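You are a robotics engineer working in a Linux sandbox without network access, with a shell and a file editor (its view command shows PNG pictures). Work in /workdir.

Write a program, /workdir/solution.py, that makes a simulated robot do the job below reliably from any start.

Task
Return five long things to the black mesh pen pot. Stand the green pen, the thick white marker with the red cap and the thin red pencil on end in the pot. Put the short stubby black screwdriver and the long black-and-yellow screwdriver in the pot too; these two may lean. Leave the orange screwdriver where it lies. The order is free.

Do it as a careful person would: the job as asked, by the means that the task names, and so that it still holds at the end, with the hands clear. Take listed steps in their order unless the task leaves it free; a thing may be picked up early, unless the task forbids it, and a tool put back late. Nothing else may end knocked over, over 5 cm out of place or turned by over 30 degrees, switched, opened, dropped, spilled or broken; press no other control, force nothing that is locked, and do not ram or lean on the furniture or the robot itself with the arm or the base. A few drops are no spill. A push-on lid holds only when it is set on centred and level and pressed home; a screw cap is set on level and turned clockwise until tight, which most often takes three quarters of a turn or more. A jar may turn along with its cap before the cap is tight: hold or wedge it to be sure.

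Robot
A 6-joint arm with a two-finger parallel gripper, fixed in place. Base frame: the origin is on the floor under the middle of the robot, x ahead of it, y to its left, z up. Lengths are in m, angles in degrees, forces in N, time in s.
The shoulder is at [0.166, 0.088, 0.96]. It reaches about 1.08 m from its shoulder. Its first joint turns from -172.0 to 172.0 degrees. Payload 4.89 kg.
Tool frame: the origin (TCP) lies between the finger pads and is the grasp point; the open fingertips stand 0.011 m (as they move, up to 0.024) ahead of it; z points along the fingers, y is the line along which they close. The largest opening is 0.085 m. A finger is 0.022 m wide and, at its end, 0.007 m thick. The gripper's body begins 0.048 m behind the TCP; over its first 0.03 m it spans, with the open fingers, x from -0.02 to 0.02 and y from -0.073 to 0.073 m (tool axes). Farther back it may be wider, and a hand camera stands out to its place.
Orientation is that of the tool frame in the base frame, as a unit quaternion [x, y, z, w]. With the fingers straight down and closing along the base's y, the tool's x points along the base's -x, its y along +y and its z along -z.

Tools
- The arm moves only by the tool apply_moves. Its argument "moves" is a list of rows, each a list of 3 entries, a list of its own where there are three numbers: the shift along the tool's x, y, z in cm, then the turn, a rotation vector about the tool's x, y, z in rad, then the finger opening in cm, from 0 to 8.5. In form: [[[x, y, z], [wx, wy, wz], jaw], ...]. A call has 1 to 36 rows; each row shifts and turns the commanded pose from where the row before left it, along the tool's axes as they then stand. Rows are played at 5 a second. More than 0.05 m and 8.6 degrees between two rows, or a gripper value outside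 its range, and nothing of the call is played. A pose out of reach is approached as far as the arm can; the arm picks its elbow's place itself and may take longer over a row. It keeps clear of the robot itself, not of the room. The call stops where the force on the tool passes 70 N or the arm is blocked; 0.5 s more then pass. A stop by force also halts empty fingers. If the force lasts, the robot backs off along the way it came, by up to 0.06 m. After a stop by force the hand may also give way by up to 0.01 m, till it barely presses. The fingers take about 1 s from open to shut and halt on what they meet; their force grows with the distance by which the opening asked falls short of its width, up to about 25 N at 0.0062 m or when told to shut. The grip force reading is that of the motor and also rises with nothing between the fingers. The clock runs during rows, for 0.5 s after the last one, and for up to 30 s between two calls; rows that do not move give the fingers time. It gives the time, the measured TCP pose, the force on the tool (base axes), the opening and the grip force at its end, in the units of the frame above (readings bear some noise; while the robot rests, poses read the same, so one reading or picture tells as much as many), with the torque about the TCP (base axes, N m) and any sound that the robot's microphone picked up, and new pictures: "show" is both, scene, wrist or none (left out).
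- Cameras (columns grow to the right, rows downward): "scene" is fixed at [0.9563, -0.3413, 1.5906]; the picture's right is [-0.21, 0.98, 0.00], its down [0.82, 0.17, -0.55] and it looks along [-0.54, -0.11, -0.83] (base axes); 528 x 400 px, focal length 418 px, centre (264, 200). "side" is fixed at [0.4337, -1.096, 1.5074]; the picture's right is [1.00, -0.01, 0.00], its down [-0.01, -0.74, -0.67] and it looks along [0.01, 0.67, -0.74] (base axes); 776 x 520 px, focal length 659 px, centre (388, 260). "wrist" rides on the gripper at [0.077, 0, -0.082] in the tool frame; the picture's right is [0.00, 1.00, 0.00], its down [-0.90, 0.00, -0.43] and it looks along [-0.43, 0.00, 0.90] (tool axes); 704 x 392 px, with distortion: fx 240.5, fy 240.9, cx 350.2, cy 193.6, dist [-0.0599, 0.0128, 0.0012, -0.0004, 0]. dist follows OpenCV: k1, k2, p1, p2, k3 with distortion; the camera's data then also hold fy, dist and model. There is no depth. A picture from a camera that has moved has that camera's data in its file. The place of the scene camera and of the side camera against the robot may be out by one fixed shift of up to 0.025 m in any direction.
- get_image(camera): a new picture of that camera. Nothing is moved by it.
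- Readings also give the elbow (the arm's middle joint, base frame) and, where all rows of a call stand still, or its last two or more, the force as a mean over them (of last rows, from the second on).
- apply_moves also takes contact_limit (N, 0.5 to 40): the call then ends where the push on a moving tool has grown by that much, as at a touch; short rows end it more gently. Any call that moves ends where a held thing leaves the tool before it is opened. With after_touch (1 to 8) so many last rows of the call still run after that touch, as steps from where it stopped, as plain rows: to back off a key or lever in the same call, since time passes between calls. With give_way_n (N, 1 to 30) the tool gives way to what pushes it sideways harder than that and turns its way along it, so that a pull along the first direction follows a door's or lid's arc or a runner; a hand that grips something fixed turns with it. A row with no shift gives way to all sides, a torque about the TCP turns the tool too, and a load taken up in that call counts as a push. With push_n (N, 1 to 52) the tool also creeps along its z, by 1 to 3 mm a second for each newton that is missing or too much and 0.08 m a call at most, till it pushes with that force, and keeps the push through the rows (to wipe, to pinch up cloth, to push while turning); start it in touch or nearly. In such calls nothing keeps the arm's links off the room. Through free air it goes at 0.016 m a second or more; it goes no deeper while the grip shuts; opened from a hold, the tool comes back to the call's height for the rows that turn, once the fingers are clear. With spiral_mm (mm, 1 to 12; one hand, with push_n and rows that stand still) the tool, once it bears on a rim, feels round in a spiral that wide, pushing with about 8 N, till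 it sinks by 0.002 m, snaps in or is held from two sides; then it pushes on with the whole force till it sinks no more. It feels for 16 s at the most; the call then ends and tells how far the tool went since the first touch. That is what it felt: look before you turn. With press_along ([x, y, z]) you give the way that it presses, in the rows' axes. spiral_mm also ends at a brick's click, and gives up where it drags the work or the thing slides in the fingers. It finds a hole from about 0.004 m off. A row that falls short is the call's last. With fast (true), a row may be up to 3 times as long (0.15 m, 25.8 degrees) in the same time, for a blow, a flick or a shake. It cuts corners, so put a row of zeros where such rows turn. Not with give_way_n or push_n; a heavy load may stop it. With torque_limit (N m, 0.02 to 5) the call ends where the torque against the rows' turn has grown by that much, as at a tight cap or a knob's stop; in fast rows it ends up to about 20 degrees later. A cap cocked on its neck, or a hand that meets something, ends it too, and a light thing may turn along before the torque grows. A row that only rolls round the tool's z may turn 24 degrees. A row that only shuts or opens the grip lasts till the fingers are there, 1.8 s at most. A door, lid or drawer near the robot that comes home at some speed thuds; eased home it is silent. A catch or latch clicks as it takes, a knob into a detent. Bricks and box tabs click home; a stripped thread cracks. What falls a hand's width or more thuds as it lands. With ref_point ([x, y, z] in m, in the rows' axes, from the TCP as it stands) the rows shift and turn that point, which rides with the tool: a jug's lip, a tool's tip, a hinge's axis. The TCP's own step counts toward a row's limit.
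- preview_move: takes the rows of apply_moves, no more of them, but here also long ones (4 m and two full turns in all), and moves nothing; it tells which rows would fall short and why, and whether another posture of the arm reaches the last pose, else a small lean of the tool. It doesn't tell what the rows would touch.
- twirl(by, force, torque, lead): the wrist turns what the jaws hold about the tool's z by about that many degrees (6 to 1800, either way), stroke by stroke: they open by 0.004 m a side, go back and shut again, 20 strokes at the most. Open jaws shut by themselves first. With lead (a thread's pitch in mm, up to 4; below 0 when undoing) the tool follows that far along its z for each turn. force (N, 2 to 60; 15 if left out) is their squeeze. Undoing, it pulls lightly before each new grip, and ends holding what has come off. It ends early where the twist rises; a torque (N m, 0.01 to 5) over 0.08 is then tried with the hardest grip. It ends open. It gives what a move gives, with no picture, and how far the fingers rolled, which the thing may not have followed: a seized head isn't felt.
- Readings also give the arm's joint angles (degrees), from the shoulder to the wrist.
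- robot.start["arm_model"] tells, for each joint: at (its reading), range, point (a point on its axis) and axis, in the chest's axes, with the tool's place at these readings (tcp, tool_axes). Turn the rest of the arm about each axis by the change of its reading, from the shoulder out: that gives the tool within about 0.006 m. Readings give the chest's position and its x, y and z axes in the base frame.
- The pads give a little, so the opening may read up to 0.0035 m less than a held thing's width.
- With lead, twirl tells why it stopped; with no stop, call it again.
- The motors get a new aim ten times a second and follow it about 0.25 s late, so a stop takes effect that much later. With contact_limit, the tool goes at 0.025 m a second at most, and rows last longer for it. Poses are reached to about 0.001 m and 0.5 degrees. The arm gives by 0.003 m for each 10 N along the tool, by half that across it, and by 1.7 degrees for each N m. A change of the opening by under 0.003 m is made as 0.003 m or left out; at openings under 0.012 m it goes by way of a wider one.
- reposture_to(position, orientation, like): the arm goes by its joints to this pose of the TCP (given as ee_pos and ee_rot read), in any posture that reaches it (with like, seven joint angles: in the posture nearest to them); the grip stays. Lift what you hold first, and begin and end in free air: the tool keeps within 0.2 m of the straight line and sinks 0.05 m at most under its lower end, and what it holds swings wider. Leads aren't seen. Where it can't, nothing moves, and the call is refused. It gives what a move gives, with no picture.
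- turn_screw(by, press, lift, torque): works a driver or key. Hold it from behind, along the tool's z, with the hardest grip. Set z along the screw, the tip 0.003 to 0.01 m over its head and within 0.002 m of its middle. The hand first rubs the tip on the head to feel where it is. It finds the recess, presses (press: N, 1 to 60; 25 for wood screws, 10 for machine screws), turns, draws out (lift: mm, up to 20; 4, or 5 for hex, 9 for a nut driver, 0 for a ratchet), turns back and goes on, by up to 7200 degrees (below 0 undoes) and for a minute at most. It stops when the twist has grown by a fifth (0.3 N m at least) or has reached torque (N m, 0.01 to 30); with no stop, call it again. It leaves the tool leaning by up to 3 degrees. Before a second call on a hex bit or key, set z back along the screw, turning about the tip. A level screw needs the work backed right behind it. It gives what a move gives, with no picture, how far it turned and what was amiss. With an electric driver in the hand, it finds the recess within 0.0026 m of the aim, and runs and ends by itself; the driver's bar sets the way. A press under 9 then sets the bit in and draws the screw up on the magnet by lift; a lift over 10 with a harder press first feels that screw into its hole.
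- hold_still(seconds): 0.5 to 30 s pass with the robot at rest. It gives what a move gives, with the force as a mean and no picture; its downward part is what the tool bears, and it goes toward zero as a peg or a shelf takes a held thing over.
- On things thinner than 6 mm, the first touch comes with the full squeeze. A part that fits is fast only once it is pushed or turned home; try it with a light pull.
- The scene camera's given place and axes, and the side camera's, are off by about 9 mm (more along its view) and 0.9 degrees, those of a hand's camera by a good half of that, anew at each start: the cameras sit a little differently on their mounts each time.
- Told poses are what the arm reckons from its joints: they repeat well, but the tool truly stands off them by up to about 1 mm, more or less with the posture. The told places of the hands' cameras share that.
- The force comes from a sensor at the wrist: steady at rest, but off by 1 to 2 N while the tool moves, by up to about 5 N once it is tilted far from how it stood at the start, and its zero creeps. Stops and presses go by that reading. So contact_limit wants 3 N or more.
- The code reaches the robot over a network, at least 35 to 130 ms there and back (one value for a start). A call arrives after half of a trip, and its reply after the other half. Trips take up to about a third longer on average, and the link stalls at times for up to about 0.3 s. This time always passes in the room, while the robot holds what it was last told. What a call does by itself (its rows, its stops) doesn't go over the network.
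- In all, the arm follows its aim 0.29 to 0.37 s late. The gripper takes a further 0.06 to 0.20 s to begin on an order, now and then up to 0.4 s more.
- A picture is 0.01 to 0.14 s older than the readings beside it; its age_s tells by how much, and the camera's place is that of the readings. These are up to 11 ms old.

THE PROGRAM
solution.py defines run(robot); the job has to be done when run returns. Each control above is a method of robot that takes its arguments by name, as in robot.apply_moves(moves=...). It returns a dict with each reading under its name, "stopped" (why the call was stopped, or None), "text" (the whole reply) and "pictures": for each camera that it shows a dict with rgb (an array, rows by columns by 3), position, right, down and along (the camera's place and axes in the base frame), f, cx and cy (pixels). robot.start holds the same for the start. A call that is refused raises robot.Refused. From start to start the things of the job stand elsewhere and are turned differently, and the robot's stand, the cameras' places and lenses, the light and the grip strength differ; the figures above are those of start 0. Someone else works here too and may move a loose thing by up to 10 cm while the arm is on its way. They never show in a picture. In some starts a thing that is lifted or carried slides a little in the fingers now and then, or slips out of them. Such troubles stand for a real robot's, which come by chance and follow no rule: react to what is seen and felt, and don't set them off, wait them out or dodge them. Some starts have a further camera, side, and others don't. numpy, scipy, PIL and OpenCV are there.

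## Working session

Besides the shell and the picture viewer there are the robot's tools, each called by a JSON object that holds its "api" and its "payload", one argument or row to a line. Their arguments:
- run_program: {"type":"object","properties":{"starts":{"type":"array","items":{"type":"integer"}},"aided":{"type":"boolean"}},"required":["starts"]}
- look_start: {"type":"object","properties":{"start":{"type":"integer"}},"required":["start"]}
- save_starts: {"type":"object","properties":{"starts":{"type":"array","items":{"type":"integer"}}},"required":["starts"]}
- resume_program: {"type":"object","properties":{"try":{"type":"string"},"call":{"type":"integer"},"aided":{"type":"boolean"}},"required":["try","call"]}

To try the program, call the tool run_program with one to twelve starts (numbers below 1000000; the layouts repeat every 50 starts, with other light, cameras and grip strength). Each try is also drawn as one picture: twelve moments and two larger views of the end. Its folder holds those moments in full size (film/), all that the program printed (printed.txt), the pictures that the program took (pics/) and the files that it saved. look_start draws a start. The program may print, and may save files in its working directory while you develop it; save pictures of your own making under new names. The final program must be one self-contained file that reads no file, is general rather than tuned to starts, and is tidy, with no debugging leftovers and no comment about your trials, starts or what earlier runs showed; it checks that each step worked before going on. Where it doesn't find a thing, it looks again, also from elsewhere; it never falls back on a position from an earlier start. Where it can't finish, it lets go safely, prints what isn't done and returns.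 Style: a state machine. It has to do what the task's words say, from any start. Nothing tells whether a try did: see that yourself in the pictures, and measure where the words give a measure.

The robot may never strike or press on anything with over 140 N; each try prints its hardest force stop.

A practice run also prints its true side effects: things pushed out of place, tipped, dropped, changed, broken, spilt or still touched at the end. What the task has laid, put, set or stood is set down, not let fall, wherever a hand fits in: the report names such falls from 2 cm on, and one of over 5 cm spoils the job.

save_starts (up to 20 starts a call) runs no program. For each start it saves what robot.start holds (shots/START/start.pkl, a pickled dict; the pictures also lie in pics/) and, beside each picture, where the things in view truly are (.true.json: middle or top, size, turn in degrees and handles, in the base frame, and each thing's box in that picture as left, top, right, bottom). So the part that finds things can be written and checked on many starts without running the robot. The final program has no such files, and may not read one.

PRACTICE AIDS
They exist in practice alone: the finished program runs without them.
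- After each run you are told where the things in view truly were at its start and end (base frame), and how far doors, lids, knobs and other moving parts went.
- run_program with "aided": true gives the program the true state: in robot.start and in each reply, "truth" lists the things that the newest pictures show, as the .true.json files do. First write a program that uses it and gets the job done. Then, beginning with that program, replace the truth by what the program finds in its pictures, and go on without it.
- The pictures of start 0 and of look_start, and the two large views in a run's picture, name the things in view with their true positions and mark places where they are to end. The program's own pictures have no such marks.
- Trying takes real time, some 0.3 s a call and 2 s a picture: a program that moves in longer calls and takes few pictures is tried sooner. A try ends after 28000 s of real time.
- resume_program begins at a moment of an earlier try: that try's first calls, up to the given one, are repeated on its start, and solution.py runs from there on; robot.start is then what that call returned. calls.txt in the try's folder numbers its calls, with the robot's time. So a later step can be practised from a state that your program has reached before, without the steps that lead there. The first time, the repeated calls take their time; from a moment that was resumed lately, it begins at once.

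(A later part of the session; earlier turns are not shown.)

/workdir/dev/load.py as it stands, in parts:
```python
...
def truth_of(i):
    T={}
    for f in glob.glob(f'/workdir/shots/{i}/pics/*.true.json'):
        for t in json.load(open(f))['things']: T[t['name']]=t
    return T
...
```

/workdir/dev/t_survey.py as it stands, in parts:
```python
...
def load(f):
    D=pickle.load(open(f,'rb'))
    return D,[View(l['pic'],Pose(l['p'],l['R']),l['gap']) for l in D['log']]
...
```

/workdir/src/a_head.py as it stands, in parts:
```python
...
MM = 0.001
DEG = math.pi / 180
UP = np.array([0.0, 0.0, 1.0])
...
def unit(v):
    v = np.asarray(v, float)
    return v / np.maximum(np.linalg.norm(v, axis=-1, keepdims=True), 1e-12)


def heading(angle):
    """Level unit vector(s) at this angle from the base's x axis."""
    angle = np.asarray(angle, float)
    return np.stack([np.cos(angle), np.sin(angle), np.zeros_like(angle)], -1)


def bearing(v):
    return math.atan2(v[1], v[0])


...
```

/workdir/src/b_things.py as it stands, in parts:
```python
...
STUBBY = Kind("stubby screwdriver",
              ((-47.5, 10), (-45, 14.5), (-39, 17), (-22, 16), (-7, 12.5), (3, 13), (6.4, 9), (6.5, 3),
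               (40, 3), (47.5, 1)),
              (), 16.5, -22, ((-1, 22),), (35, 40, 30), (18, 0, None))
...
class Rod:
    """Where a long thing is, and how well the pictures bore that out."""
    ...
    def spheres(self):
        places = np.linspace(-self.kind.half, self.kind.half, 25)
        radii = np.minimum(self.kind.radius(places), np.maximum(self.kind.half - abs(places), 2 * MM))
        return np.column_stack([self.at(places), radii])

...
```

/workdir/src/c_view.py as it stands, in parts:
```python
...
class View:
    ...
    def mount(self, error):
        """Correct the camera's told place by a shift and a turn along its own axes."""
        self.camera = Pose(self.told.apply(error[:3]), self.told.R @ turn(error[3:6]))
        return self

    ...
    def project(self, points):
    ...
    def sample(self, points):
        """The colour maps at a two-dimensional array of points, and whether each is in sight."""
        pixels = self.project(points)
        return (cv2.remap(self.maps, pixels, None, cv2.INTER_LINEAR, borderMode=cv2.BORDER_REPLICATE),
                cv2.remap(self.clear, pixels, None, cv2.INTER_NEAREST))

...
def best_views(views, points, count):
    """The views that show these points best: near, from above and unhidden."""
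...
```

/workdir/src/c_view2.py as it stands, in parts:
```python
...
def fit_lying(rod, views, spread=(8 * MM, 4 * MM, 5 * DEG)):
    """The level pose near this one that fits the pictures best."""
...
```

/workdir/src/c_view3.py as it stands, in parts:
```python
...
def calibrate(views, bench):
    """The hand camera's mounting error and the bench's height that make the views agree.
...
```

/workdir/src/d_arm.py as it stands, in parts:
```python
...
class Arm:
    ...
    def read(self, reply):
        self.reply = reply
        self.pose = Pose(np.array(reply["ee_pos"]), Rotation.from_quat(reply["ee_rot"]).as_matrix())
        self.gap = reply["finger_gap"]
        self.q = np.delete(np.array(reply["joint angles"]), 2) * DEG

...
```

```bash
cd /workdir && cat src/c_view2.py src/c_view3.py
```

```text
# ---------------------------------------------------------------- finding the long things

EDGE_SCALE = np.array([0.2, 0.15, 0.12, 0.15], np.float32)


class Probes:
    """Where to test a picture for a thing.

    Pairs of points lie either side of its outline and of the borders of its bands. Pairs past its ends count
    against it, as does colour on its plain parts. Points are given along the axis, towards the camera and sideways.
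    """

    def __init__(self, kind):
        rows, plain = [], []  # rows: point, step along, step sideways, room inside, map, signed, weight

        def colour_at(place):
            return next((colour for low, high, colour in kind.bands if low <= place / MM <= high), None)

        def pair(point, step, room, colour, weight):
            rows.append((*point, *step, room, colour or LIGHT, colour is not None, weight))

        for place in np.arange(-kind.half + 3 * MM, kind.half - MM, 4 * MM):
            r, colour = float(kind.radius(place)), colour_at(place)
            if abs(kind.radius(place + MM) - kind.radius(place - MM)) < 2 * MM:
                for side in (-1, 1):
                    pair((place, 0, side * r), (0, side), r, colour, 0.5 if kind.bands and colour is None else 1)
            if not colour and not colour_at(place - 3 * MM) and not colour_at(place + 3 * MM):
                plain.append((place, r, 0))
        for low, high, colour in kind.bands:
            for place, way in ((low * MM, -1), (high * MM, 1)):
                r = float(kind.radius(place - way * 0.5 * MM))
                for angle in (-0.6, 0, 0.6) if kind.half - abs(place) > 2 * MM else ():
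                    pair((place, r * math.cos(angle), r * math.sin(angle)), (way, 0), (high - low) * MM / 2, colour, 1.5)
        for way in (-1, 1):
            end = way * kind.half
            r = float(kind.radius(end))
            for share in (-0.7, 0, 0.7) if r > 2 * MM else (0,):
                pair((end, 0, share * r), (way, 0), 4 * MM, colour_at(end - way * 2 * MM), 1)
        if not kind.bands:
            for (place, r), (after, thinner) in zip(kind.outline, kind.outline[1:]):
                for side in (-1, -0.7, 0.7, 1) if r - thinner > 5 * (after - place) else ():
                    pair(((place - 1) * MM, 0, side * r * MM), (1, 0), 4 * MM, None, 1)
            for way, past, side in itertools.product((-1, 1), (8 * MM, 14 * MM, 20 * MM), (-1, 1)):
                r = float(kind.radius(way * (kind.half - 8 * MM)))
                pair((way * (kind.half + past), 0, side * r), (0, side), r, None, -1.5)
        table = np.array(rows, float)
        self.at, self.step, self.room = table[:, :3], table[:, 3:5], table[:, 5]
        self.map, self.signed, self.weight = table[:, 6].astype(int), table[:, 7] > 0, table[:, 8]
        self.plain = np.array(plain)

    def score(self, views, centres, axes, reach):
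        """For many poses at once: from about 0 on a bare bench to about 1 on the thing itself."""
        count = len(self.at)
        index = np.arange(count)
        way = np.column_stack([self.step[:, 0], np.zeros(count), self.step[:, 1]])
        total = seen = stain = 0
        for view in views:
            side = unit(np.cross(axes, view.camera.p - centres))
            frames = np.stack([axes, np.cross(side, axes), side], axis=1)
            step = reach * float(view.pixel_size(centres[0]))
            points = np.vstack([self.at - way * np.minimum(step, self.room)[:, None], self.at + way * step, self.plain])
            values, clear = view.sample(centres[:, None] + points @ frames)
            change = soft(values[:, index, self.map] - values[:, index + count, self.map], EDGE_SCALE[self.map])
            both = clear[:, :count] * clear[:, count:2 * count]
            total, seen = total + both * np.where(self.signed, change, abs(change)), seen + both
            stain = stain + (clear * soft(values[..., TINT], 0.15))[:, 2 * count:].mean(axis=1) / len(views)
        edges = (total + 0.1 * (seen == 0)) / np.maximum(seen, 1)
        return edges @ self.weight / np.maximum(self.weight, 0).sum() - 0.6 * stain


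PROBES = {kind: Probes(kind) for kind in KINDS}


def fit_lying(rod, views, spread=(8 * MM, 4 * MM, 5 * DEG)):
    """The level pose near this one that fits the pictures best."""
    views = best_views(views, rod.spheres()[:, :3], 4)
    if not views:
        return Rod(rod.kind, rod.centre, rod.axis)
    angle = bearing(rod.axis)

    def poses(offsets):
        return (rod.centre + offsets[:, :1] * heading(angle) + offsets[:, 1:2] * heading(angle + math.pi / 2),
                heading(angle + offsets[:, 2]))

    best, score = climb(lambda offsets, reach: PROBES[rod.kind].score(views, *poses(offsets), reach), spread)
    centres, axes = poses(best[None])
    return Rod(rod.kind, centres[0], axes[0], score)


def guesses_by_colour(kind, views, bench):
    """Poses that put one of the thing's coloured bands on a patch of that colour."""
    height = bench + kind.rest * MM
    bands = [band for band in kind.bands if band[2] != LIGHT and band[1] - band[0] > 10]
    guesses = []
    for view in views:
        patches = ((view.maps[..., bands[0][2]] > 0.13) & (view.clear > 0)).astype(np.uint8)
        count, labels, stats, _ = cv2.connectedComponentsWithStats(cv2.dilate(patches, np.ones((3, 3), np.uint8)))
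        for label in range(1, count):
            if stats[label, cv2.CC_STAT_AREA] < 30:
                continue
            points = view.on_level(view.rays(np.argwhere((labels == label) & (patches > 0))[:, ::-1]), height)
            middle = points.mean(axis=0)
            if len(points) < 8 or np.linalg.norm(middle - view.camera.p) > 3 * (view.camera.p[2] - height):
                continue
            sizes, ways = np.linalg.eigh(np.cov(points[:, :2].T))
            if not (2.5 * MM) ** 2 < sizes[1] < (0.6 * kind.half) ** 2 or sizes[0] > (14 * MM) ** 2:
                continue
            turns = np.arange(0, 360, 180 if sizes[1] > 9 * sizes[0] else 6) * DEG
            places = [(low + high) * MM / 2 for low, high, _ in bands]
            places.append((bands[0][0] + bands[-1][1]) * MM / 2)
            axes = np.repeat(heading(bearing(ways[:, 1]) + turns), len(places), axis=0)
            centres = middle - np.tile(places, len(turns))[:, None] * axes
            scores = PROBES[kind].score([view], centres, axes, 3)
            best = int(np.argmax(scores))
            guesses.append(Rod(kind, centres[best], axes[best], float(scores[best])))
    return guesses


class EdgeMap:
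    """How sharp an edge of each direction the pictures show at each cell of a level plane."""
    CELL = 2 * MM
    WAYS = 12

    def __init__(self, views, low, high, height):
        self.grid = level_grid(low, high, height, self.CELL)
        total = np.zeros((self.WAYS,) + self.grid.shape[:2], np.float32)
        weights = np.zeros(self.grid.shape[:2], np.float32)
        for view in views:
            maps, clear = view.sample(self.grid)
            weight = (cv2.erode(clear, np.ones((3, 3))) * unit(view.camera.p - self.grid)[..., 2] ** 4)
            weight = weight.astype(np.float32)
            dx, dy = (cv2.Sobel(maps[..., LIGHT].copy(), -1, *order) / 4 for order in ((1, 0), (0, 1)))
            for way in range(self.WAYS):
                c, s = heading(way * math.pi / self.WAYS)[:2].tolist()
                total[way] += weight * (soft(abs(c * dx + s * dy), 0.16) - soft(abs(c * dy - s * dx), 0.16))
            weights += weight
        self.edges = np.array([cv2.GaussianBlur(layer, (0, 0), 0.7) for layer in total / (weights + 0.3)])

    def match(self, offsets, normals, weights):
        """Mean edge strength along an outline (offsets and their normals' bearings), at every cell."""
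        cells = np.round(offsets[:, :2] / self.CELL).astype(int)
        pad = int(abs(cells).max())
        edges = np.pad(self.edges, ((0, 0), (pad, pad), (pad, pad)))
        rows, columns = self.grid.shape[:2]
        total = np.zeros((rows, columns), np.float32)
        ways = np.round(normals / math.pi * self.WAYS).astype(int) % self.WAYS
        for (x, y), way, weight in zip(cells + pad, ways, weights.tolist()):
            total += weight * edges[way, y:y + rows, x:x + columns]
        return total / len(cells)


def peaks(scores, count, apart):
    """Cells of the highest scores, no two within so many cells."""
    scores, found = scores.copy(), []
    for _ in range(count):
        row, column = np.unravel_index(np.argmax(scores), scores.shape)
        found.append((row, column))
        cv2.circle(scores, (int(column), int(row)), apart, -1.0, -1)
    return found


def guesses_by_outline(kind, views, bench, low, high):
    """Poses at which the pictures' edges follow the thing's outline."""
    edges, probes = EdgeMap(views, low, high, bench + kind.rest * MM), PROBES[kind]
    angles = np.arange(0, 360, 7.5) * DEG
    scores = np.array([edges.match(probes.at[:, :1] * heading(a) + probes.at[:, 2:] * heading(a + math.pi / 2),
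                                   a + abs(probes.step[:, 1]) * math.pi / 2, probes.weight) for a in angles])
    best, which = scores.max(axis=0), scores.argmax(axis=0)
    return [Rod(kind, edges.grid[cell], heading(angles[which[cell]]), float(best[cell]))
            for cell in peaks(best, 14, 12)]


# ---------------------------------------------------------------- finding the pot

POT_RINGS = (POT_HEIGHT - 1.5 * MM, 4 * MM)
RING_RADIUS = 0.0388
RING_ANGLES = np.arange(0, 360, 7.5) * DEG


def pot_score(views, places, reach):
    """For many places at once: how plainly the pictures show the pot's two wire rings there."""
    out = np.tile(heading(RING_ANGLES), (2, 1))
    rings = RING_RADIUS * out + np.repeat(POT_RINGS, len(RING_ANGLES))[:, None] * UP
    weight = np.repeat([1.0, 0.5], len(RING_ANGLES))
    total = seen = 0
    for view in views:
        sight = unit(view.camera.p - places[0] - rings)
        across = unit(np.cross(np.cross(UP, out), sight))
        step = max(1.4 * reach * float(view.pixel_size(places[0] + POT_HEIGHT * UP)), 2.5 * MM)
        values, clear = view.sample(places[:, None] + np.vstack([rings - step * across, rings, rings + step * across]))
        before, on, after = np.split(values[..., LIGHT], 3, axis=1)
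        clear = np.min(np.split(clear, 3, axis=1), axis=0)
        total, seen = total + clear * soft(on - (before + after) / 2, 0.25), seen + clear
    return (total / np.maximum(seen, 1)) @ weight / weight.sum()


def fit_pot(place, views, spread=5 * MM):
    """The place near this one that fits the pictures best, and its score."""
    views = best_views(views, place + RING_RADIUS * heading(RING_ANGLES) + POT_HEIGHT * UP, 4)
    if not views:
        return place, 0.0
    best, score = climb(lambda offsets, reach: pot_score(views, place + offsets @ np.eye(2, 3), reach), (spread,) * 2)
    return place + np.append(best, 0), score


def pot_guesses(views, bench, low, high):
    """Places at which the pictures' edges follow the pot's rings."""
    maps = [EdgeMap(views, low, high, bench + height) for height in POT_RINGS]
    scores = sum(edges.match(radius * heading(RING_ANGLES), RING_ANGLES, np.ones(len(RING_ANGLES)))
                 for edges in maps for radius in (POT_BORE - MM, POT_RADIUS + MM))
    return [maps[0].grid[cell] - POT_RINGS[0] * UP for cell in peaks(scores, 8, 6)]


# ---------------------------------------------------------------- calibration

def bench_matches(views, bench, search):
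    """Pairs of rays, from two views each, that look at the same bit of the bench's mottled top."""
    cell, half = 1.25 * MM, 18
    spots = np.array([view.on_level(np.array([[0, -0.3, 1]]), bench)[0] for view in views])
    grid = level_grid(spots.min(axis=0) - 0.25, spots.max(axis=0) + 0.25, bench, cell)
    margin = half + int(search / cell)
    plans = []
    for view in views:
        maps, clear = view.sample(grid)
        light = maps[..., LIGHT].copy()
        clear *= unit(view.camera.p - grid)[..., 2] > 0.62
        plans.append((soft(cv2.GaussianBlur(light, (0, 0), 1.3) - cv2.GaussianBlur(light, (0, 0), 7), 0.15),
                      cv2.erode(clear, np.ones((2 * half + 9,) * 2), borderValue=0)))
    matches = []
    for (i, (a, clear_a)), (j, (b, clear_b)) in itertools.combinations(enumerate(plans), 2):
        pairs = []
        for row, column in np.argwhere((clear_a * clear_b)[margin:-margin:half, margin:-margin:half]) * half + margin:
            fit = cv2.matchTemplate(b[row - margin:row + margin + 1, column - margin:column + margin + 1],
                                    a[row - half:row + half + 1, column - half:column + half + 1], cv2.TM_CCOEFF_NORMED)
            _, top, _, (x, y) = cv2.minMaxLoc(fit)
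            if top < 0.65 or not (0 < x < fit.shape[1] - 1 and 0 < y < fit.shape[0] - 1):
                continue
            slope = np.array([fit[y, x + 1] - fit[y, x - 1], fit[y + 1, x] - fit[y - 1, x]]) / 2
            skew = (fit[y + 1, x + 1] + fit[y - 1, x - 1] - fit[y + 1, x - 1] - fit[y - 1, x + 1]) / 4
            bend = np.array([[fit[y, x + 1] + fit[y, x - 1] - 2 * top, skew],
                             [skew, fit[y + 1, x] + fit[y - 1, x] - 2 * top]])
            if np.linalg.eigvalsh(bend)[1] < -0.015:
                shift = np.array([x, y]) - (margin - half) - np.linalg.solve(bend, slope)
                pairs.append([grid[row, column], grid[row, column] + np.append(shift * cell, 0)])
        if pairs:
            pairs = np.array(pairs)
            matches.append((i, j, views[i].rays(views[i].project(pairs[:, 0])),
                            views[j].rays(views[j].project(pairs[:, 1]))))
    return matches


def calibrate(views, bench):
    """The hand camera's mounting error and the bench's height that make the views agree.

    Returns them with the number of matches that they explain.
    """
    guess = np.append(np.zeros(6), bench)
    doubt = np.array([6 * MM] * 3 + [0.7 * DEG] * 3 + [0.03])

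    def misfit(x, matches):
        for view in views:
            view.mount(x[:6])
        gaps = [views[i].on_level(a, x[6]) - views[j].on_level(b, x[6]) for i, j, a, b in matches]
        return np.concatenate([gap[:, :2].ravel() / MM for gap in gaps] + [(x - guess) / doubt])

    x = guess
    for search, scales in ((0.025, (4, 1.5)), (0.006, (1, 0.5))):
        misfit(x, [])
        matches = bench_matches(views, x[6], search)
        for scale in scales:
            x = least_squares(misfit, x, args=(matches,), loss="cauchy", f_scale=scale, x_scale=doubt).x
    gaps = np.linalg.norm(misfit(x, matches)[:-7].reshape(-1, 2), axis=1)
    return x[:6], float(x[6]), int((gaps < 1.2).sum())
```

```bash
cd /workdir && cat src/d_arm.py src/e_room.py
```

```text
# ---------------------------------------------------------------- the arm

class Kinematics:
    """Closed-form model of the six-joint arm, elbow up and wrist unflipped."""

    def __init__(self, start):
        model = start["arm_model"]
        chest = np.array(start["chest position"])
        point = np.array(model["point"]) + chest
        axis = np.array(model["axis"])
        side = axis[1]

        def across(v, direction):
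            return np.linalg.norm(v - direction * (v @ direction))

        self.base = point[0]
        self.shoulder_offset = (point[1] - point[0]) @ side
        self.wrist_offset = (point[5] - point[0]) @ side
        self.upper_arm = across(point[3] - point[1], side)
        self.forearm = across(point[4] - point[3], side)
        self.wrist = across(point[6] - point[5], axis[6])
        self.hand = (np.array(model["tcp"]) + chest - point[5]) @ axis[6]
        self.limits = np.delete(np.array(model["range"]), 2, axis=0) * DEG

    def joints(self, pose):
        """Joint angles for a pose, or None if it is out of reach or near a limit."""
        z = pose.R[:, 2]
        centre = pose.p - self.hand * z - self.base
        radius = math.hypot(centre[0], centre[1])
        if radius < self.wrist_offset + 0.1:
            return None
        q1 = bearing(centre) - math.asin(self.wrist_offset / radius)
        out, side = heading(q1), heading(q1 + math.pi / 2)
        link = unit(np.cross(z, side))
        target = centre - self.wrist * link
        r, h = target @ out, target[2]
        bend = (r * r + h * h - self.upper_arm ** 2 - self.forearm ** 2) / (2 * self.upper_arm * self.forearm)
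        if abs(bend) > 0.985 or abs(z @ side) > 0.94:
            return None
        q3 = math.acos(bend)
        q2 = math.atan2(r, h) - math.atan2(self.forearm * math.sin(q3), self.upper_arm + self.forearm * bend)
        q = np.array([q1, q2, q3, q2 + q3 - math.atan2(-link[2], link @ out), math.acos(z @ side),
                      math.atan2(link @ pose.R[:, 1], -link @ pose.R[:, 0])])
        inside = np.all(q > self.limits[:, 0] + DEG) and np.all(q < self.limits[:, 1] - DEG)
        return q if inside else None

    def forward(self, q):
        """The tool's pose, and the arm's links as rows of (x, y, z, radius)."""
        out, side = heading(q[0]), heading(q[0] + math.pi / 2)
        elbow = self.base + self.upper_arm * (math.sin(q[1]) * out + math.cos(q[1]) * UP)
        wrist = elbow + self.forearm * (math.sin(q[1] + q[2]) * out + math.cos(q[1] + q[2]) * UP)
        pitch = q[1] + q[2] - q[3]
        link = math.cos(pitch) * out - math.sin(pitch) * UP
        z = math.cos(q[4]) * side + math.sin(q[4]) * np.cross(side, link)
        x = -math.cos(q[5]) * link - math.sin(q[5]) * np.cross(z, link)
        knuckle = wrist + self.wrist_offset * side
        centre = knuckle + self.wrist * link
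        balls = [elbow + self.shoulder_offset * side, elbow, (elbow + wrist) / 2, 0.25 * elbow + 0.75 * wrist,
                 wrist - 0.02 * side, wrist + 0.06 * side, knuckle - 0.02 * link, knuckle + 0.05 * link,
                 centre - 0.02 * z, centre + 0.03 * z, centre + 0.07 * z]
        radii = [0.075, 0.075, 0.05, 0.05] + [0.058] * 5 + [0.048] * 2
        return Pose(centre + self.hand * z, axes_from(z, x)), np.column_stack([balls, radii])


class Arm:
    """Plays paths of tool poses on the robot and keeps its latest readings."""

    def __init__(self, robot):
        self.robot = robot
        self.kin = Kinematics(robot.start)
        self.opening = WIDE_OPEN
        self.read(robot.start)

    def read(self, reply):
        self.reply = reply
        self.pose = Pose(np.array(reply["ee_pos"]), Rotation.from_quat(reply["ee_rot"]).as_matrix())
        self.gap = reply["finger_gap"]
        self.q = np.delete(np.array(reply["joint angles"]), 2) * DEG

    def follow(self, path, rest=0, **options):
        """One row for each pose of the path. Returns why the arm was stopped, or None."""
        path = list(path) + [path[-1]] * rest
        for first in range(0, len(path), 36):
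            rows, last = [], self.pose
            for pose in path[first:first + 36]:
                rows.append([(last.local(pose.p) * 100).tolist(), turn_between(last.R, pose.R).tolist(),
                             self.opening * 100])
                last = pose
            self.read(self.robot.apply_moves(moves=rows, **options))
            if self.reply["stopped"]:
                return self.reply["stopped"]
        return None

    def straight(self, goal, step=0.03, twist=6 * DEG, **options):
        distance, angle = self.pose.apart(goal)
        count = max(1, math.ceil(distance / step), math.ceil(angle / twist))
        start = self.pose
        return self.follow([start.towards(goal, (i + 1) / count) for i in range(count)], **options)

    def set_opening(self, opening):
        self.opening = opening
        self.read(self.robot.apply_moves(moves=[[[0, 0, 0], [0, 0, 0], opening * 100]]))


# ---------------------------------------------------------------- the room

CLUTTER_HEIGHT = 0.04  # what else lies about near the job is no taller
STRAY = 0.1  # someone else may have moved a thing this far
STAND_MIDDLE, STAND_HALF, STAND_DROP = np.array([0.025, 0.0]), np.array([0.155, 0.18]), 0.163


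def place_spheres(spheres, pose):
    return np.column_stack([pose.apply(spheres[:, :3]), spheres[:, 3]])


def gap_between(a, b):
    """Least distance between two sets of spheres."""
    return float((np.linalg.norm(a[:, None, :3] - b[None, :, :3], axis=2) - a[:, None, 3] - b[None, :, 3]).min())


class Room:
    """What is known to stand where, and how clear of it a pose keeps."""

    def __init__(self, kin):
        self.kin = kin
        self.bench = BENCH_HEIGHT
        self.pot = None  # middle of its underside
        self.lying = {}
        self.potted = {}

    def pot_gap(self, spheres, hollow=False):
        if self.pot is None:
            return 1.0
        local = spheres[:, :3] - self.pot
        radius = np.hypot(local[:, 0], local[:, 1])
        sideways = np.maximum(radius - POT_RADIUS, POT_BORE - radius if hollow else 0)
        return float((np.hypot(np.maximum(sideways, 0), np.maximum(local[:, 2] - POT_HEIGHT, 0)) - spheres[:, 3]).min())

    def things_gap(self, spheres, skip=None):
        rods = [rod for kind, rod in {**self.lying, **self.potted}.items() if kind is not skip]
        return min([gap_between(spheres, rod.spheres()) for rod in rods], default=1.0)

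    def stand_gap(self, spheres):
        beside = np.linalg.norm(np.maximum(abs(spheres[:, :2] - STAND_MIDDLE) - STAND_HALF, 0), axis=1)
        plate = np.hypot(beside, np.maximum(spheres[:, 2] - (self.kin.base[2] - STAND_DROP), 0))
        local = spheres[:, :3] - self.kin.base
        column = np.hypot(np.hypot(local[:, 0], local[:, 1]), np.maximum(local[:, 2], 0)) - 0.08
        return float((np.minimum(plate, column) - spheres[:, 3]).min())

    def arm_fits(self, pose):
        q = self.kin.joints(pose)
        if q is None:
            return False
        links = self.kin.forward(q)[1]
        return bool((links[:, 2] - links[:, 3]).min() > self.bench + CLUTTER_HEIGHT and self.stand_gap(links) > 0.025
                    and min(self.pot_gap(links), self.things_gap(links)) > 0.015)

    def hand_gap(self, pose, opening, skip=None, hollow=False):
        hand = place_spheres(hand_spheres(opening), pose)
        return min(self.pot_gap(hand, hollow), self.things_gap(hand, skip))

    def pot_top(self):
        return max([self.bench + POT_HEIGHT] + [rod.spheres()[:, 2].max() for rod in self.potted.values()])

    def headroom(self, spheres):
        """How far these spheres are above where anything could be in their way."""
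        near = True if self.pot is None else (np.linalg.norm(spheres[:, :2] - self.pot[:2], axis=1) - spheres[:, 3]
                                              < POT_RADIUS + STRAY)
        floor = np.where(near, self.pot_top() + 0.02, self.bench + CLUTTER_HEIGHT + 0.02)
        return float((spheres[:, 2] - spheres[:, 3] - floor).min())

    def swing(self, start, goal, load):
        """A path through joint space between two postures, arched over whatever is in the way.

        load holds the spheres of the hand and of what it carries. The path comes in rows of a playable size.
        """
        count = max(2, int(abs(goal - start).max() / (3 * DEG)) + 2)
        line = np.linspace(start, goal, count)
        rise = np.array([0, -1, 0, -1, 0, 0])
        need = np.zeros(count)
        for i, q in enumerate(line):
            for need[i] in np.arange(0, 40, 1.0) * DEG:
                pose, links = self.kin.forward(q + need[i] * rise)
                spheres = np.vstack([links, place_spheres(load, pose)])
                if self.headroom(spheres) >= 0 and self.stand_gap(spheres) > 0.02:
                    break
        steps = abs(np.arange(count)[:, None] - np.arange(count))
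        arch = np.maximum((need - 0.7 * DEG * steps).max(axis=1), 0)
        corners = np.vstack([start, line + arch[:, None] * rise, goal])
        path, last = [], self.kin.forward(start)[0]
        for a, b in zip(corners, corners[1:]):
            for q in np.linspace(a, b, int(abs(b - a).max() / (0.4 * DEG)) + 2)[1:]:
                pose = self.kin.forward(q)[0]
                distance, angle = last.apart(pose)
                if distance > 0.03 or angle > 6.5 * DEG:
                    path.append(pose)
                    last = pose
        return path + [self.kin.forward(goal)[0]]
```

```bash
cd /workdir && cat dev/load.py dev/exp1.py dev/exp_common.py dev/exp3.py dev/t_survey.py dev/t_stub.py dev/t_fixed.py dev/sheet.py
```

```text
import glob,pickle,json,sys,time
import numpy as np
for _f in sorted(glob.glob('/workdir/src/*.py')): exec(compile(open(_f).read(),_f,'exec'))
TN={'stubby screwdriver':'stubby screwdriver','marker':'marker pen','pen':'pen','pencil':'pencil','long screwdriver':'flat screwdriver'}
def truth_of(i):
    T={}
    for f in glob.glob(f'/workdir/shots/{i}/pics/*.true.json'):
        for t in json.load(open(f))['things']: T[t['name']]=t
    return T
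def start_of(i): return pickle.load(open(f'/workdir/shots/{i}/start.pkl','rb'))
KINDS={ # half length, axis height, grip radius, grips (foot sign, tip-centre s), corner height
 'stubby screwdriver':dict(half=47.5,h=16.5,r=3,grips=[(-1,22)],corner=5,betas=[35,40,30,45]),
 'marker pen':dict(half=67.5,h=9.2,r=9.2,grips=[(-1,42),(1,-42)],corner=0.8,betas=[45,55,65]),
 'pen':dict(half=71,h=5,r=5,grips=[(-1,38),(1,-42)],corner=0.6,betas=[45,55,65]),
 'pencil':dict(half=86,h=3.7,r=3.9,grips=[(-1,50),(1,-50)],corner=0.5,betas=[45,55,65]),
 'flat screwdriver':dict(half=107,h=15.5,r=16.5,grips=[(1,-52)],corner=3,betas=[45,55,65,75]),
}
SLOTS={'stubby screwdriver':(0,17,0),'marker pen':(110,19,5),'pen':(-85,20,8),'pencil':(-135,20,8),'flat screwdriver':(175,14,9)}
def travel(arm,goal,floor=0.80):
    q0=arm.q; q1=arm.kin.joints(goal)
    fine=[arm.kin.forward(q0+(q1-q0)*t)[0] for t in np.linspace(0,1,200)]
    for i,P in enumerate(fine):
        z=arm.pose.p[2]+(goal.p[2]-arm.pose.p[2])*i/199
        P.p[2]=max(P.p[2],z)
    path=[];last=arm.pose;prev=None
    for P in fine:
        d,a=last.apart(P)
        if d>0.038 or a>7*DEG: path.append(P); last=P
    path.append(goal)
    return arm.follow(path)
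def say(arm,tag):
    r=arm.reply; print(tag,r['time'],r['ee_pos'],r['finger_gap'],r['gripper_force'],r['contact_force'],r.get('mean force'),r['moment'],r['stopped'])
def truth(robot,arm,names):
    r=robot.get_image(camera='side' if 'side' in robot.start['pictures'] else 'scene')
    for t in r['truth']:
        if t['name'] in names: print('     T',t)
    return {t['name']:t for t in r['truth']}
def run(robot):
    arm=Arm(robot); T={t['name']:t for t in robot.start['truth']}
    pot=np.array(T['pen pot']['centre']); pot[2]=0.75
    psi=bearing(pot-arm.kin.base)-0.15; H=heading(psi)
    for n,k in KINDS.items():
        t=T[n]; c=np.array(t['centre']); c[2]=0.75+k['h']*MM; u=heading(t['yaw']*DEG)
        best=None
        for b in k['betas']:
            for sg,s in k['grips']:
                f=sg*u; be=b*DEG; R=axes_from(math.cos(be)*f-math.sin(be)*UP,UP)
                tipc=c+s*MM*u; tipc[2]=0.75+k['corner']*MM+0.011*math.cos(be)
                G=Pose(tipc-R[:,2]*fingertip_reach(2*k['r']*MM),R)
                if all(arm.kin.joints(G.shifted(UP*h)) is not None for h in (0,0.08,0.2)): best=best or (G,b,sg,s)
        if best is None: print('no grasp',n); continue
        G,b,sg,s=best; print(n,b,sg,s)
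        arm.opening=2*k['r']*MM+0.018
        travel(arm,G.shifted(UP*0.2)); arm.straight(G.shifted(UP*0.06)); robot.get_image(camera='wrist')
        if k['corner']<2:
            arm.straight(G.shifted(UP*0.004)); say(arm,'near')
            arm.straight(G.shifted(-UP*0.005),step=0.001,contact_limit=3); say(arm,'touch'); print(arm.reply['text'][:300]); print('   dz',arm.pose.p-G.p)
            arm.straight(G.shifted(UP*(arm.pose.p[2]-G.p[2]+0.0015)))
        else: arm.straight(G)
        say(arm,'at'); print('   dz',arm.pose.p-G.p)
        arm.set_opening(0); say(arm,'grip'); robot.get_image(camera='wrist')
        foot=arm.pose.local(c+sg*u*k['half']*MM); ax=-sg*u@arm.pose.R
        arm.straight(G.shifted(UP*0.2),rest=3); say(arm,'lift'); robot.get_image(camera='wrist'); truth(robot,arm,[n])
        az,rad,lean=SLOTS[n]
        F=pot+heading(psi+az*DEG)*rad*MM+UP*0.003
        Rv=axes_from(math.sin(b*DEG)*H-math.cos(b*DEG)*UP,-UP)
        def at(F,R): return Pose(F-R@foot,R)
        print('tr',travel(arm,at(F+UP*0.15,Rv))); say(arm,'over'); robot.get_image(camera='wrist'); truth(robot,arm,[n]); print('   want foot',F+UP*0.15,'centre',F+UP*(0.15+k['half']*MM))
        arm.straight(at(F+UP*0.015,Rv),contact_limit=4); say(arm,'down')
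        Rl=turn(np.cross(UP,heading(psi+az*DEG))*lean*DEG)@Rv
        arm.straight(at(F+UP*0.008,Rl),twist=3*DEG); say(arm,'lean')
        arm.straight(at(F-UP*0.008,Rl),step=0.001,contact_limit=3); say(arm,'floor'); print('   foot',arm.pose.apply(foot)-pot)
        robot.get_image(camera='wrist'); truth(robot,arm,[n,'pen pot'])
        arm.set_opening(2*k['r']*MM+0.008); say(arm,'open')
        arm.straight(arm.pose.shifted(Rl@ax*0.07),step=0.01); arm.straight(arm.pose.shifted(UP*0.06),rest=3); robot.get_image(camera='wrist'); truth(robot,arm,list(KINDS)+['pen pot'])
    robot.hold_still(seconds=10); truth(robot,arm,list(KINDS)+['pen pot'])
KINDS={ # half length, axis height, grip radius, grips (foot sign, tip-centre s), corner height
 'stubby screwdriver':dict(half=47.5,h=16.5,r=3,grips=[(-1,22)],corner=5,betas=[35,40,30,45]),
 'marker pen':dict(half=67.5,h=9.2,r=9.2,grips=[(-1,42),(1,-42)],corner=0.8,betas=[45,55,65]),
 'pen':dict(half=71,h=5,r=5,grips=[(-1,38),(1,-42)],corner=0.6,betas=[45,55,65]),
 'pencil':dict(half=86,h=3.7,r=3.9,grips=[(-1,50),(1,-50)],corner=0.5,betas=[45,55,65]),
 'flat screwdriver':dict(half=107,h=15.5,r=16.5,grips=[(1,-52)],corner=3,betas=[45,55,65,75]),
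}
SLOTS={'stubby screwdriver':(0,17,0),'marker pen':(110,19,5),'pen':(-85,20,8),'pencil':(-135,20,8),'flat screwdriver':(175,14,9)}
def travel(arm,goal,floor=0.80):
    q0=arm.q; q1=arm.kin.joints(goal)
    fine=[arm.kin.forward(q0+(q1-q0)*t)[0] for t in np.linspace(0,1,200)]
    for i,P in enumerate(fine):
        z=arm.pose.p[2]+(goal.p[2]-arm.pose.p[2])*i/199
        P.p[2]=max(P.p[2],z)
    path=[];last=arm.pose;prev=None
    for P in fine:
        d,a=last.apart(P)
        if d>0.038 or a>7*DEG: path.append(P); last=P
    path.append(goal)
    return arm.follow(path)
def say(arm,tag):
    r=arm.reply; print(tag,r['time'],r['ee_pos'],r['finger_gap'],r['gripper_force'],r['contact_force'],r.get('mean force'),r['moment'],r['stopped'])
def truth(robot,arm,names):
    r=robot.get_image(camera='side' if 'side' in robot.start['pictures'] else 'scene')
    for t in r['truth']:
        if t['name'] in names: print('     T',t)
    return {t['name']:t for t in r['truth']}
import pickle
def run(robot):
    arm=Arm(robot); room=Room(arm.kin); LOG=[]
    lens=arm.pose.local(robot.start['pictures']['wrist']['position'])
    pts=[]
    for cam,p in robot.start['pictures'].items():
        if cam=='wrist': continue
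        v=View(p); aim=v.on_level(np.array([[0,0,1.]]),0.75)[0]
        for k in KINDS[1:]:
            g=sorted([r for r in guesses_by_colour(k,[v],0.75) if np.linalg.norm(r.centre-aim)<0.7],key=lambda r:-r.score)[:3]
            g=sorted([fit_lying(r,[v]) for r in g],key=lambda r:-r.score)
            if g and g[0].score>0.5: pts.append(g[0].centre)
    centre=np.median(pts,axis=0); centre[2]=0.75
    print('centre',centre)
    def look_pose(target,dist,twist,slant):
        out=bearing(target-arm.kin.base)
        for sl in (slant,15,25,35,45):
            for tw in (twist,twist/2,0):
                a=out+tw*DEG
                d=math.sin(sl*DEG)*heading(a)-math.cos(sl*DEG)*UP
                R=axes_from(d,-heading(a)-UP*math.tan(sl*DEG))@turn([0,8*DEG,0])
                P=Pose(target-dist*d-R@lens,R)
                if room.arm_fits(P): return P
    def shot(P,tag):
        q=arm.kin.joints(P); st=arm.follow(room.swing(arm.q,q,hand_spheres(arm.opening)),rest=1,show='wrist')
        print(tag,st,[k for k in arm.reply if 'reach' in k],np.round(arm.pose.apart(P),4))
        LOG.append(dict(tag=tag,pic=arm.reply['pictures']['wrist'],p=arm.pose.p,R=arm.pose.R,gap=arm.gap,truth=arm.reply.get('truth')))
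    out=bearing(centre-arm.kin.base)
    spots=[centre+0.24*heading(out+k*60*DEG+30*DEG) for k in range(6)]
    for i,s in enumerate(spots):
        P=look_pose(s,0.36,(-45,45)[i%2],0)
        if P: shot(P,'ring')
    for tw,sl,dist in ((-80,30,0.3),(0,0,0.28),(80,30,0.3)):
        P=look_pose(centre,dist,tw,sl)
        if P: shot(P,'mid')
    pickle.dump(dict(log=LOG,centre=centre,start=robot.start),open('log.pkl','wb'))
exec(open('/workdir/dev/load.py').read())
def load(f):
    D=pickle.load(open(f,'rb'))
    return D,[View(l['pic'],Pose(l['p'],l['R']),l['gap']) for l in D['log']]
if __name__=='__main__':
  for f in sorted(glob.glob(sys.argv[1])):
    D,views=load(f); i=int(f.split('start')[1].split('/')[0]); T=truth_of(i%50)
    t0=time.time(); m,bench,n=calibrate(views,0.75); t1=time.time()
    print(i,'mount',np.round(m[:3]*1000,1),np.round(m[3:]/DEG,2),'bench %.4f n %d %.1fs'%(bench,n,t1-t0))
    lo,hi=D['centre']-0.55,D['centre']+0.55
    g=[fit_pot(p,views) for p in pot_guesses(views,bench,lo,hi)]
    tp=np.array(T['pen pot']['centre'])
    print('   pot',' '.join('%.2f:%.1f'%(s,np.linalg.norm((p-tp)[:2])*1000) for p,s in g),'%.1fs'%(time.time()-t1))
    for k in KINDS:
        t1=time.time()
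        g=guesses_by_colour(k,views,bench) if k.bands else guesses_by_outline(k,views,bench,lo,hi)
        g=sorted(g,key=lambda r:-r.score)[:8 if k.bands else 14]
        g=[fit_lying(r,views) for r in g]; t=T[TN[k.name]]; u=heading(t['yaw']*DEG)
        g.sort(key=lambda r:-r.score); b=g[0]; e=(b.centre-t['centre'])*1000
        wrong=[r for r in g if np.linalg.norm(r.centre-t['centre'])>0.02]
        print('   %-18s %.2f along %.1f side %.1f yaw %.1f'%(k.name,b.score,e@u,e@np.cross(UP,u),(bearing(b.axis)/DEG-t['yaw']+180)%360-180),'wrong',[(round(r.score,2),r.centre[:2].round(2).tolist()) for r in wrong[:2]],'%.1fs'%(time.time()-t1))
__name__='x'; exec(open('/workdir/dev/t_survey.py').read())
rows=[]
for f in sorted(glob.glob(sys.argv[1])):
    D,views=load(f); i=int(f.split('start')[1].split('/')[0]); T=truth_of(i%50)
    m,bench,n=calibrate(views,0.75); lo,hi=D['centre']-0.55,D['centre']+0.55
    g0=guesses_by_outline(STUBBY,views,bench,lo,hi); g=[fit_lying(r,views) for r in g0]; t=T['stubby screwdriver']
    o=np.argsort([-r.score for r in g])
    print(i,' '.join('%s%.2f/%.2f'%('*' if np.linalg.norm(g[k].centre-t['centre'])<0.01 else '',g[k].score,g0[k].score) for k in o[:7]))
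    ims=[]
    for k in o[:7]:
        r=g[k]; v=best_views(views,r.spheres()[:,:3],1)
        s,w=np.meshgrid(np.arange(-70,70,.7),np.arange(-35,35,.7))
        P=r.centre+(s[...,None]*r.axis+w[...,None]*np.cross(r.axis,UP))*MM
        im=cv2.remap(D['log'][views.index(v[0])]['pic']['rgb'][:,:,::-1].copy(),v[0].project(P),None,1) if v else np.zeros(P.shape,np.uint8)
        cv2.putText(im,'%.2f'%r.score,(2,12),0,0.45,(0,255,255),1); ims.append(im)
    rows.append(np.hstack(ims))
cv2.imwrite('dev/a.png',np.vstack(rows))
exec(open('/workdir/dev/load.py').read())
for i in range(40):
    d=start_of(i); T=truth_of(i); s=''
    for cam in ('scene','side'):
        v=View(d['pictures'][cam]); s+=' |'
        for k in KINDS[1:]:
            g=sorted(guesses_by_colour(k,[v],0.75),key=lambda r:-r.score)[:3]
            g=sorted([fit_lying(r,[v]) for r in g],key=lambda r:-r.score)
            if not g: s+='      --      '; continue
            e=np.linalg.norm(g[0].centre-T[TN[k.name]]['centre'])
            s+=' %.2f(%.2f)%4d'%(g[0].score,g[1].score if len(g)>1 else 0,e*1000)
    print(i,s)
import pickle,sys,numpy as np,cv2
cam=sys.argv[1]; ids=[int(a) for a in sys.argv[3:]]
ims=[]
for i in ids:
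    d=pickle.load(open(f'shots/{i}/start.pkl','rb'))
    if cam not in d['pictures']: continue
    im=d['pictures'][cam]['rgb'][:,:,::-1].copy()
    cv2.putText(im,str(i),(5,20),0,0.7,(0,255,255),2); ims.append(im)
H=max(i.shape[0] for i in ims);W=max(i.shape[1] for i in ims)
n=3
rows=(len(ims)+n-1)//n
out=np.zeros((rows*H,n*W,3),np.uint8)
for k,im in enumerate(ims): out[k//n*H:k//n*H+im.shape[0],k%n*W:k%n*W+im.shape[1]]=im
cv2.imwrite(sys.argv[2],out)
```

View /workdir/start0/pics/000_wrist.png

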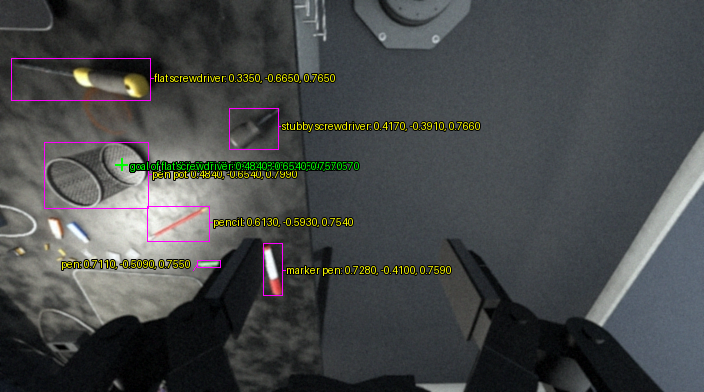

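View /workdir/start0/pics/000_side.png

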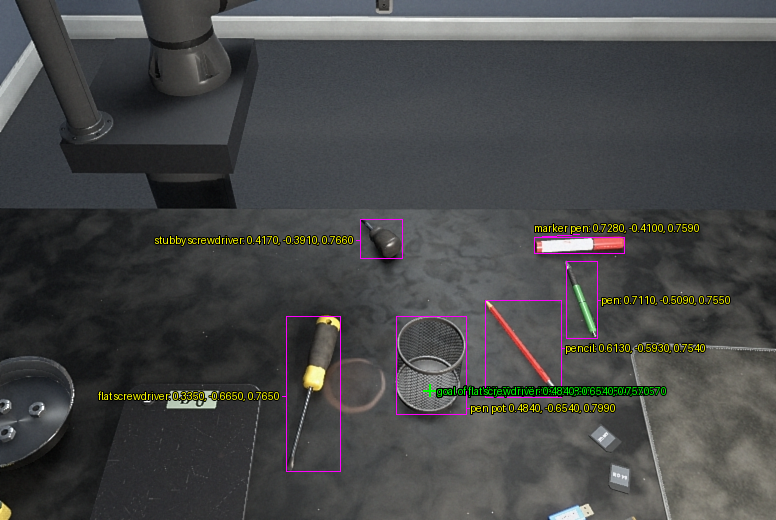

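```bash
cd /workdir && cat > dev/t_stub2.py <<'EOF'
__name__='x'; exec(open('/workdir/dev/t_survey.py').read())
import os
rows=[]
for f in sorted(glob.glob(sys.argv[1])):
    D,views=load(f); i=int(f.split('start')[1].split('/')[0]); T=truth_of(i%50)
    cf=f.replace('log.pkl','cal.pkl')
    if not os.path.exists(cf): pickle.dump(calibrate(views,0.75),open(cf,'wb'))
    m,bench,n=pickle.load(open(cf,'rb'))
    for v in views: v.mount(m)
    t=T['stubby screwdriver']; r=Rod(STUBBY,np.array(t['centre']),heading(t['yaw']*DEG))
    ims=[]
    vs=best_views(views,r.spheres()[:,:3],5)
    for k in range(5):
        s,w=np.meshgrid(np.arange(-70,70,.6),np.arange(-35,35,.6))
        P=r.centre+(s[...,None]*r.axis+w[...,None]*np.cross(r.axis,UP))*MM
        im=cv2.remap(D['log'][views.index(vs[k])]['pic']['rgb'][:,:,::-1].copy(),vs[k].project(P),None,1) if k<len(vs) else np.zeros(P.shape,np.uint8)
        im=(255*(im/255.)**0.7).astype(np.uint8)
        ims.append(im)
    rows.append(np.hstack(ims))
cv2.imwrite('dev/a.png',np.vstack(rows))
EOF
python3 dev/t_stub2.py 'runs/006_start*/log.pkl'
```

```text
(no output)
```

View /workdir/dev/a.png

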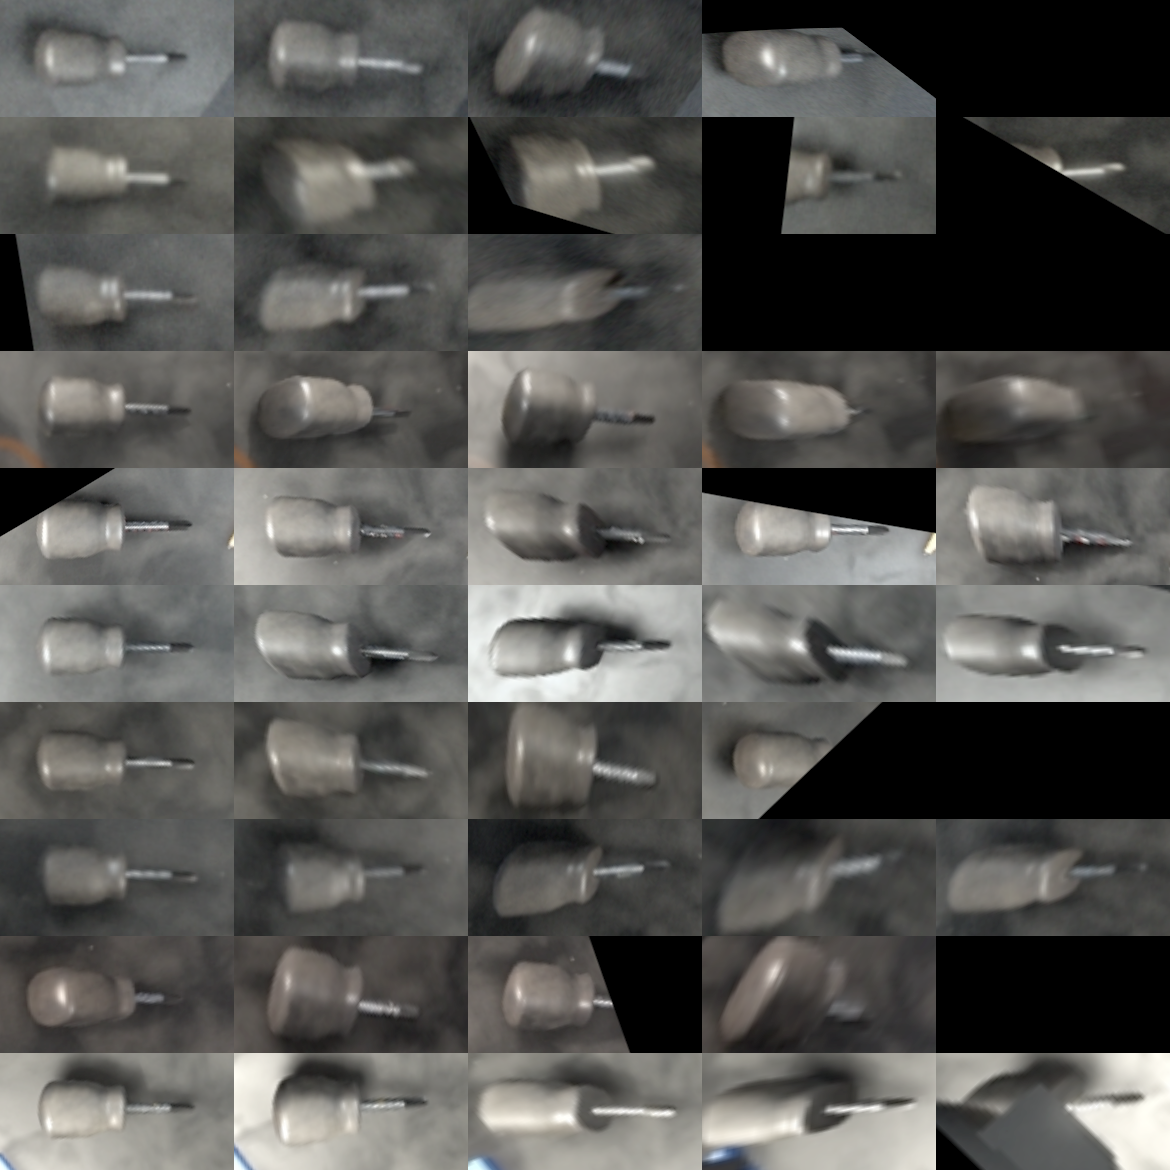

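```bash
cd /workdir && cat > dev/t_stub3.py <<'EOF'
__name__='x'; exec(open('/workdir/dev/t_survey.py').read())
def loadcal(f):
    D,views=load(f); i=int(f.split('start')[1].split('/')[0]); T=truth_of(i%50)
    m,bench,n=pickle.load(open(f.replace('log.pkl','cal.pkl'),'rb'))
    for v in views: v.mount(m)
    return D,views,T,bench,i
A=[];W=[]
s,w=np.meshgrid(np.arange(-70,70,.5),np.arange(-35,35,.5))
for f in sorted(glob.glob(sys.argv[1])):
    D,views,T,bench,i=loadcal(f)
    t=T['stubby screwdriver']; r=Rod(STUBBY,np.array(t['centre']),heading(t['yaw']*DEG))
    r=fit_lying(r,views,(2*MM,1*MM,2*DEG)); print(i,np.round((r.centre-t['centre'])*1000,1),round(bearing(r.axis)/DEG-t['yaw'],1),t['size'] if 'size' in t else t)
    for v in best_views(views,r.spheres()[:,:3],3):
        sight=unit(v.camera.p-r.centre)
        if abs(sight@r.axis)>0.45: continue
        side=unit(np.cross(r.axis,sight))
        P=r.centre+(s[...,None]*r.axis+w[...,None]*side)*MM
        m,c=v.sample(P)
        if c.mean()<0.97: continue
        L=m[...,0]; A.append(L-L.mean())
        rgb=cv2.remap(D['log'][views.index(v)]['pic']['rgb'].astype(np.float32),v.project(P),None,1)
        x=np.log(rgb[...,0]+12)-np.log(rgb[...,2]+12); W.append(x-np.median(x))
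A=np.array(A);W=np.array(W);print(len(A))
A=np.concatenate([A,A[:,::-1]]);W=np.concatenate([W,W[:,::-1]])
im=np.hstack([128+250*A.mean(0),600*A.std(0),128+1000*W.mean(0)])
cv2.imwrite('dev/a.png',cv2.resize(np.clip(im,0,255).astype(np.uint8),None,fx=1.4,fy=1.4))
np.set_printoptions(linewidth=200)
print(np.round(A.mean(0)[70:130:4,20:260:8]*100).astype(int))
print(np.round(W.mean(0)[70:130:12,20:260:8]*100).astype(int))
EOF
python3 dev/t_stub3.py 'runs/006_start*/log.pkl'
```

```text
0 [ 1.2 -1.2  0. ] 0.4 [0.095, 0.036, 0.033]
1 [0.8 0.5 0. ] -1.2 [0.095, 0.036, 0.033]
2 [ 0.7 -3.2  0. ] 1.9 [0.095, 0.036, 0.033]
3 [0.1 0.4 0. ] -1.8 [0.095, 0.036, 0.033]
4 [ 2.5 -1.   0. ] 0.3 [0.095, 0.036, 0.033]
5 [2.6 2.3 0. ] 1.8 [0.095, 0.036, 0.033]
6 [ 2.3 -0.2  0. ] -3.7 [0.095, 0.036, 0.033]
7 [-0.1  1.4  0. ] 3.1 [0.095, 0.036, 0.033]
8 [3.3 1.5 0. ] -2.6 [0.095, 0.036, 0.033]
9 [ 0.4 -3.5  0. ] -2.3 [0.095, 0.036, 0.033]
15
[[  6   3  -1   7  22  39  46  39  38  37  37  39  35  35  47  53  38  30  32  34  32  31  30   4 -22 -20 -11  -5  -3  -2]
 [  6   3   0   6  21  39  45  37  37  37  36  37  33  32  44  50  33   8  10  13  15  16  18   2 -18 -14  -7  -3  -3  -2]
 [  6   3  -1   5  19  38  42  34  34  35  34  33  28  26  37  44  25 -16 -17  -9  -5  -5  -3  -7 -15 -10  -6  -2  -3  -2]
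 [  6   3  -1   2  17  34  37  30  29  30  29  26  22  19  28  35  18 -22 -23 -18 -16 -16 -14 -13 -12  -9  -6  -4  -2  -1]
 [  7   4  -1   0  14  27  31  25  24  24  22  19  14  10  18  24   8 -22 -22 -18 -16 -16 -16 -14 -11  -8  -6  -4  -2  -1]
 [  9   6   0  -3  10  20  21  17  17  16  14  11   4   0   5  10  -1 -23 -21 -17 -15 -14 -14 -12  -9  -7  -5  -4  -1  -1]
 [  9   6   1  -3   6  16  12   7   8   7   6   1  -7 -13 -11  -6 -11 -22 -19 -15 -13 -12 -11  -9  -7  -6  -4  -3  -1  -1]
 [  9   6   1  -3   1  11   5  -2  -3  -5  -6 -11 -20 -28 -26 -21 -18 -20 -17 -13 -10 -10  -9  -7  -5  -4  -4  -2   0   0]
 [  9   6   1  -3  -5   2  -2 -12 -15 -18 -19 -23 -30 -31 -29 -24 -18 -17 -14 -10  -8  -7  -6  -5  -4  -3  -3  -2   0   0]
 [ 10   6   1  -2  -7  -8 -12 -22 -26 -29 -30 -30 -30 -28 -25 -20 -16 -13 -10  -7  -5  -5  -4  -3  -2  -1  -2  -1   0   0]
 [ 11   6   2  -1  -6 -11 -16 -24 -29 -31 -30 -28 -27 -24 -21 -16 -12 -10  -7  -4  -3  -3  -2  -2  -1   0  -1  -1   0   0]
 [ 11   6   2  -1  -4  -9 -14 -20 -25 -27 -26 -24 -22 -20 -17 -13 -10  -7  -4  -2  -1  -1  -1  -1  -1   0  -1  -1   0   0]
 [ 11   7   4   1  -2  -7 -12 -17 -21 -22 -21 -19 -17 -16 -14 -11  -8  -5  -1   1   2   1   0  -1  -1   0   0  -1  -1  -1]
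 [ 11   8   5   2  -1  -5  -9 -13 -16 -17 -16 -14 -13 -12 -11  -9  -6  -3   0   2   3   1   0  -2  -1  -1  -1  -2  -3  -3]
 [ 10   9   7   4   1  -3  -6  -9 -12 -12 -12 -11 -10  -9  -8  -7  -4  -2   0   2   3   1   0  -1  -1  -1  -2  -3  -4  -4]]
[[-1  0  0  3  4  4  4  5  4  4  4  4  3  4  3  2  1 -4 -6 -7 -6 -5 -5 -4 -2 -2 -2 -1 -1 -1]
 [-1  0  0  3  3  4  5  5  5  5  4  4  4  4  4  4  1 -1 -2 -2 -2 -2 -2 -2 -1 -1  0 -1 -1 -1]
 [ 0  0  0  1  3  4  4  4  5  4  4  4  3  3  2  2  1 -1 -1 -1 -1 -1 -1 -1 -1 -1 -1 -1 -1 -1]
 [ 0  0  0  0  0  1  1  2  1  1  0  0 -1 -1 -1 -1 -1 -1  0 -1 -1 -1 -1 -1 -1 -1 -1 -1 -1 -1]
 [ 1  1  0 -1  0 -1 -1 -1 -1 -1 -1 -1 -1  0 -1 -1 -1  0 -1 -1 -1 -1 -1 -1 -1 -1  0 -1 -1 -1]]
```

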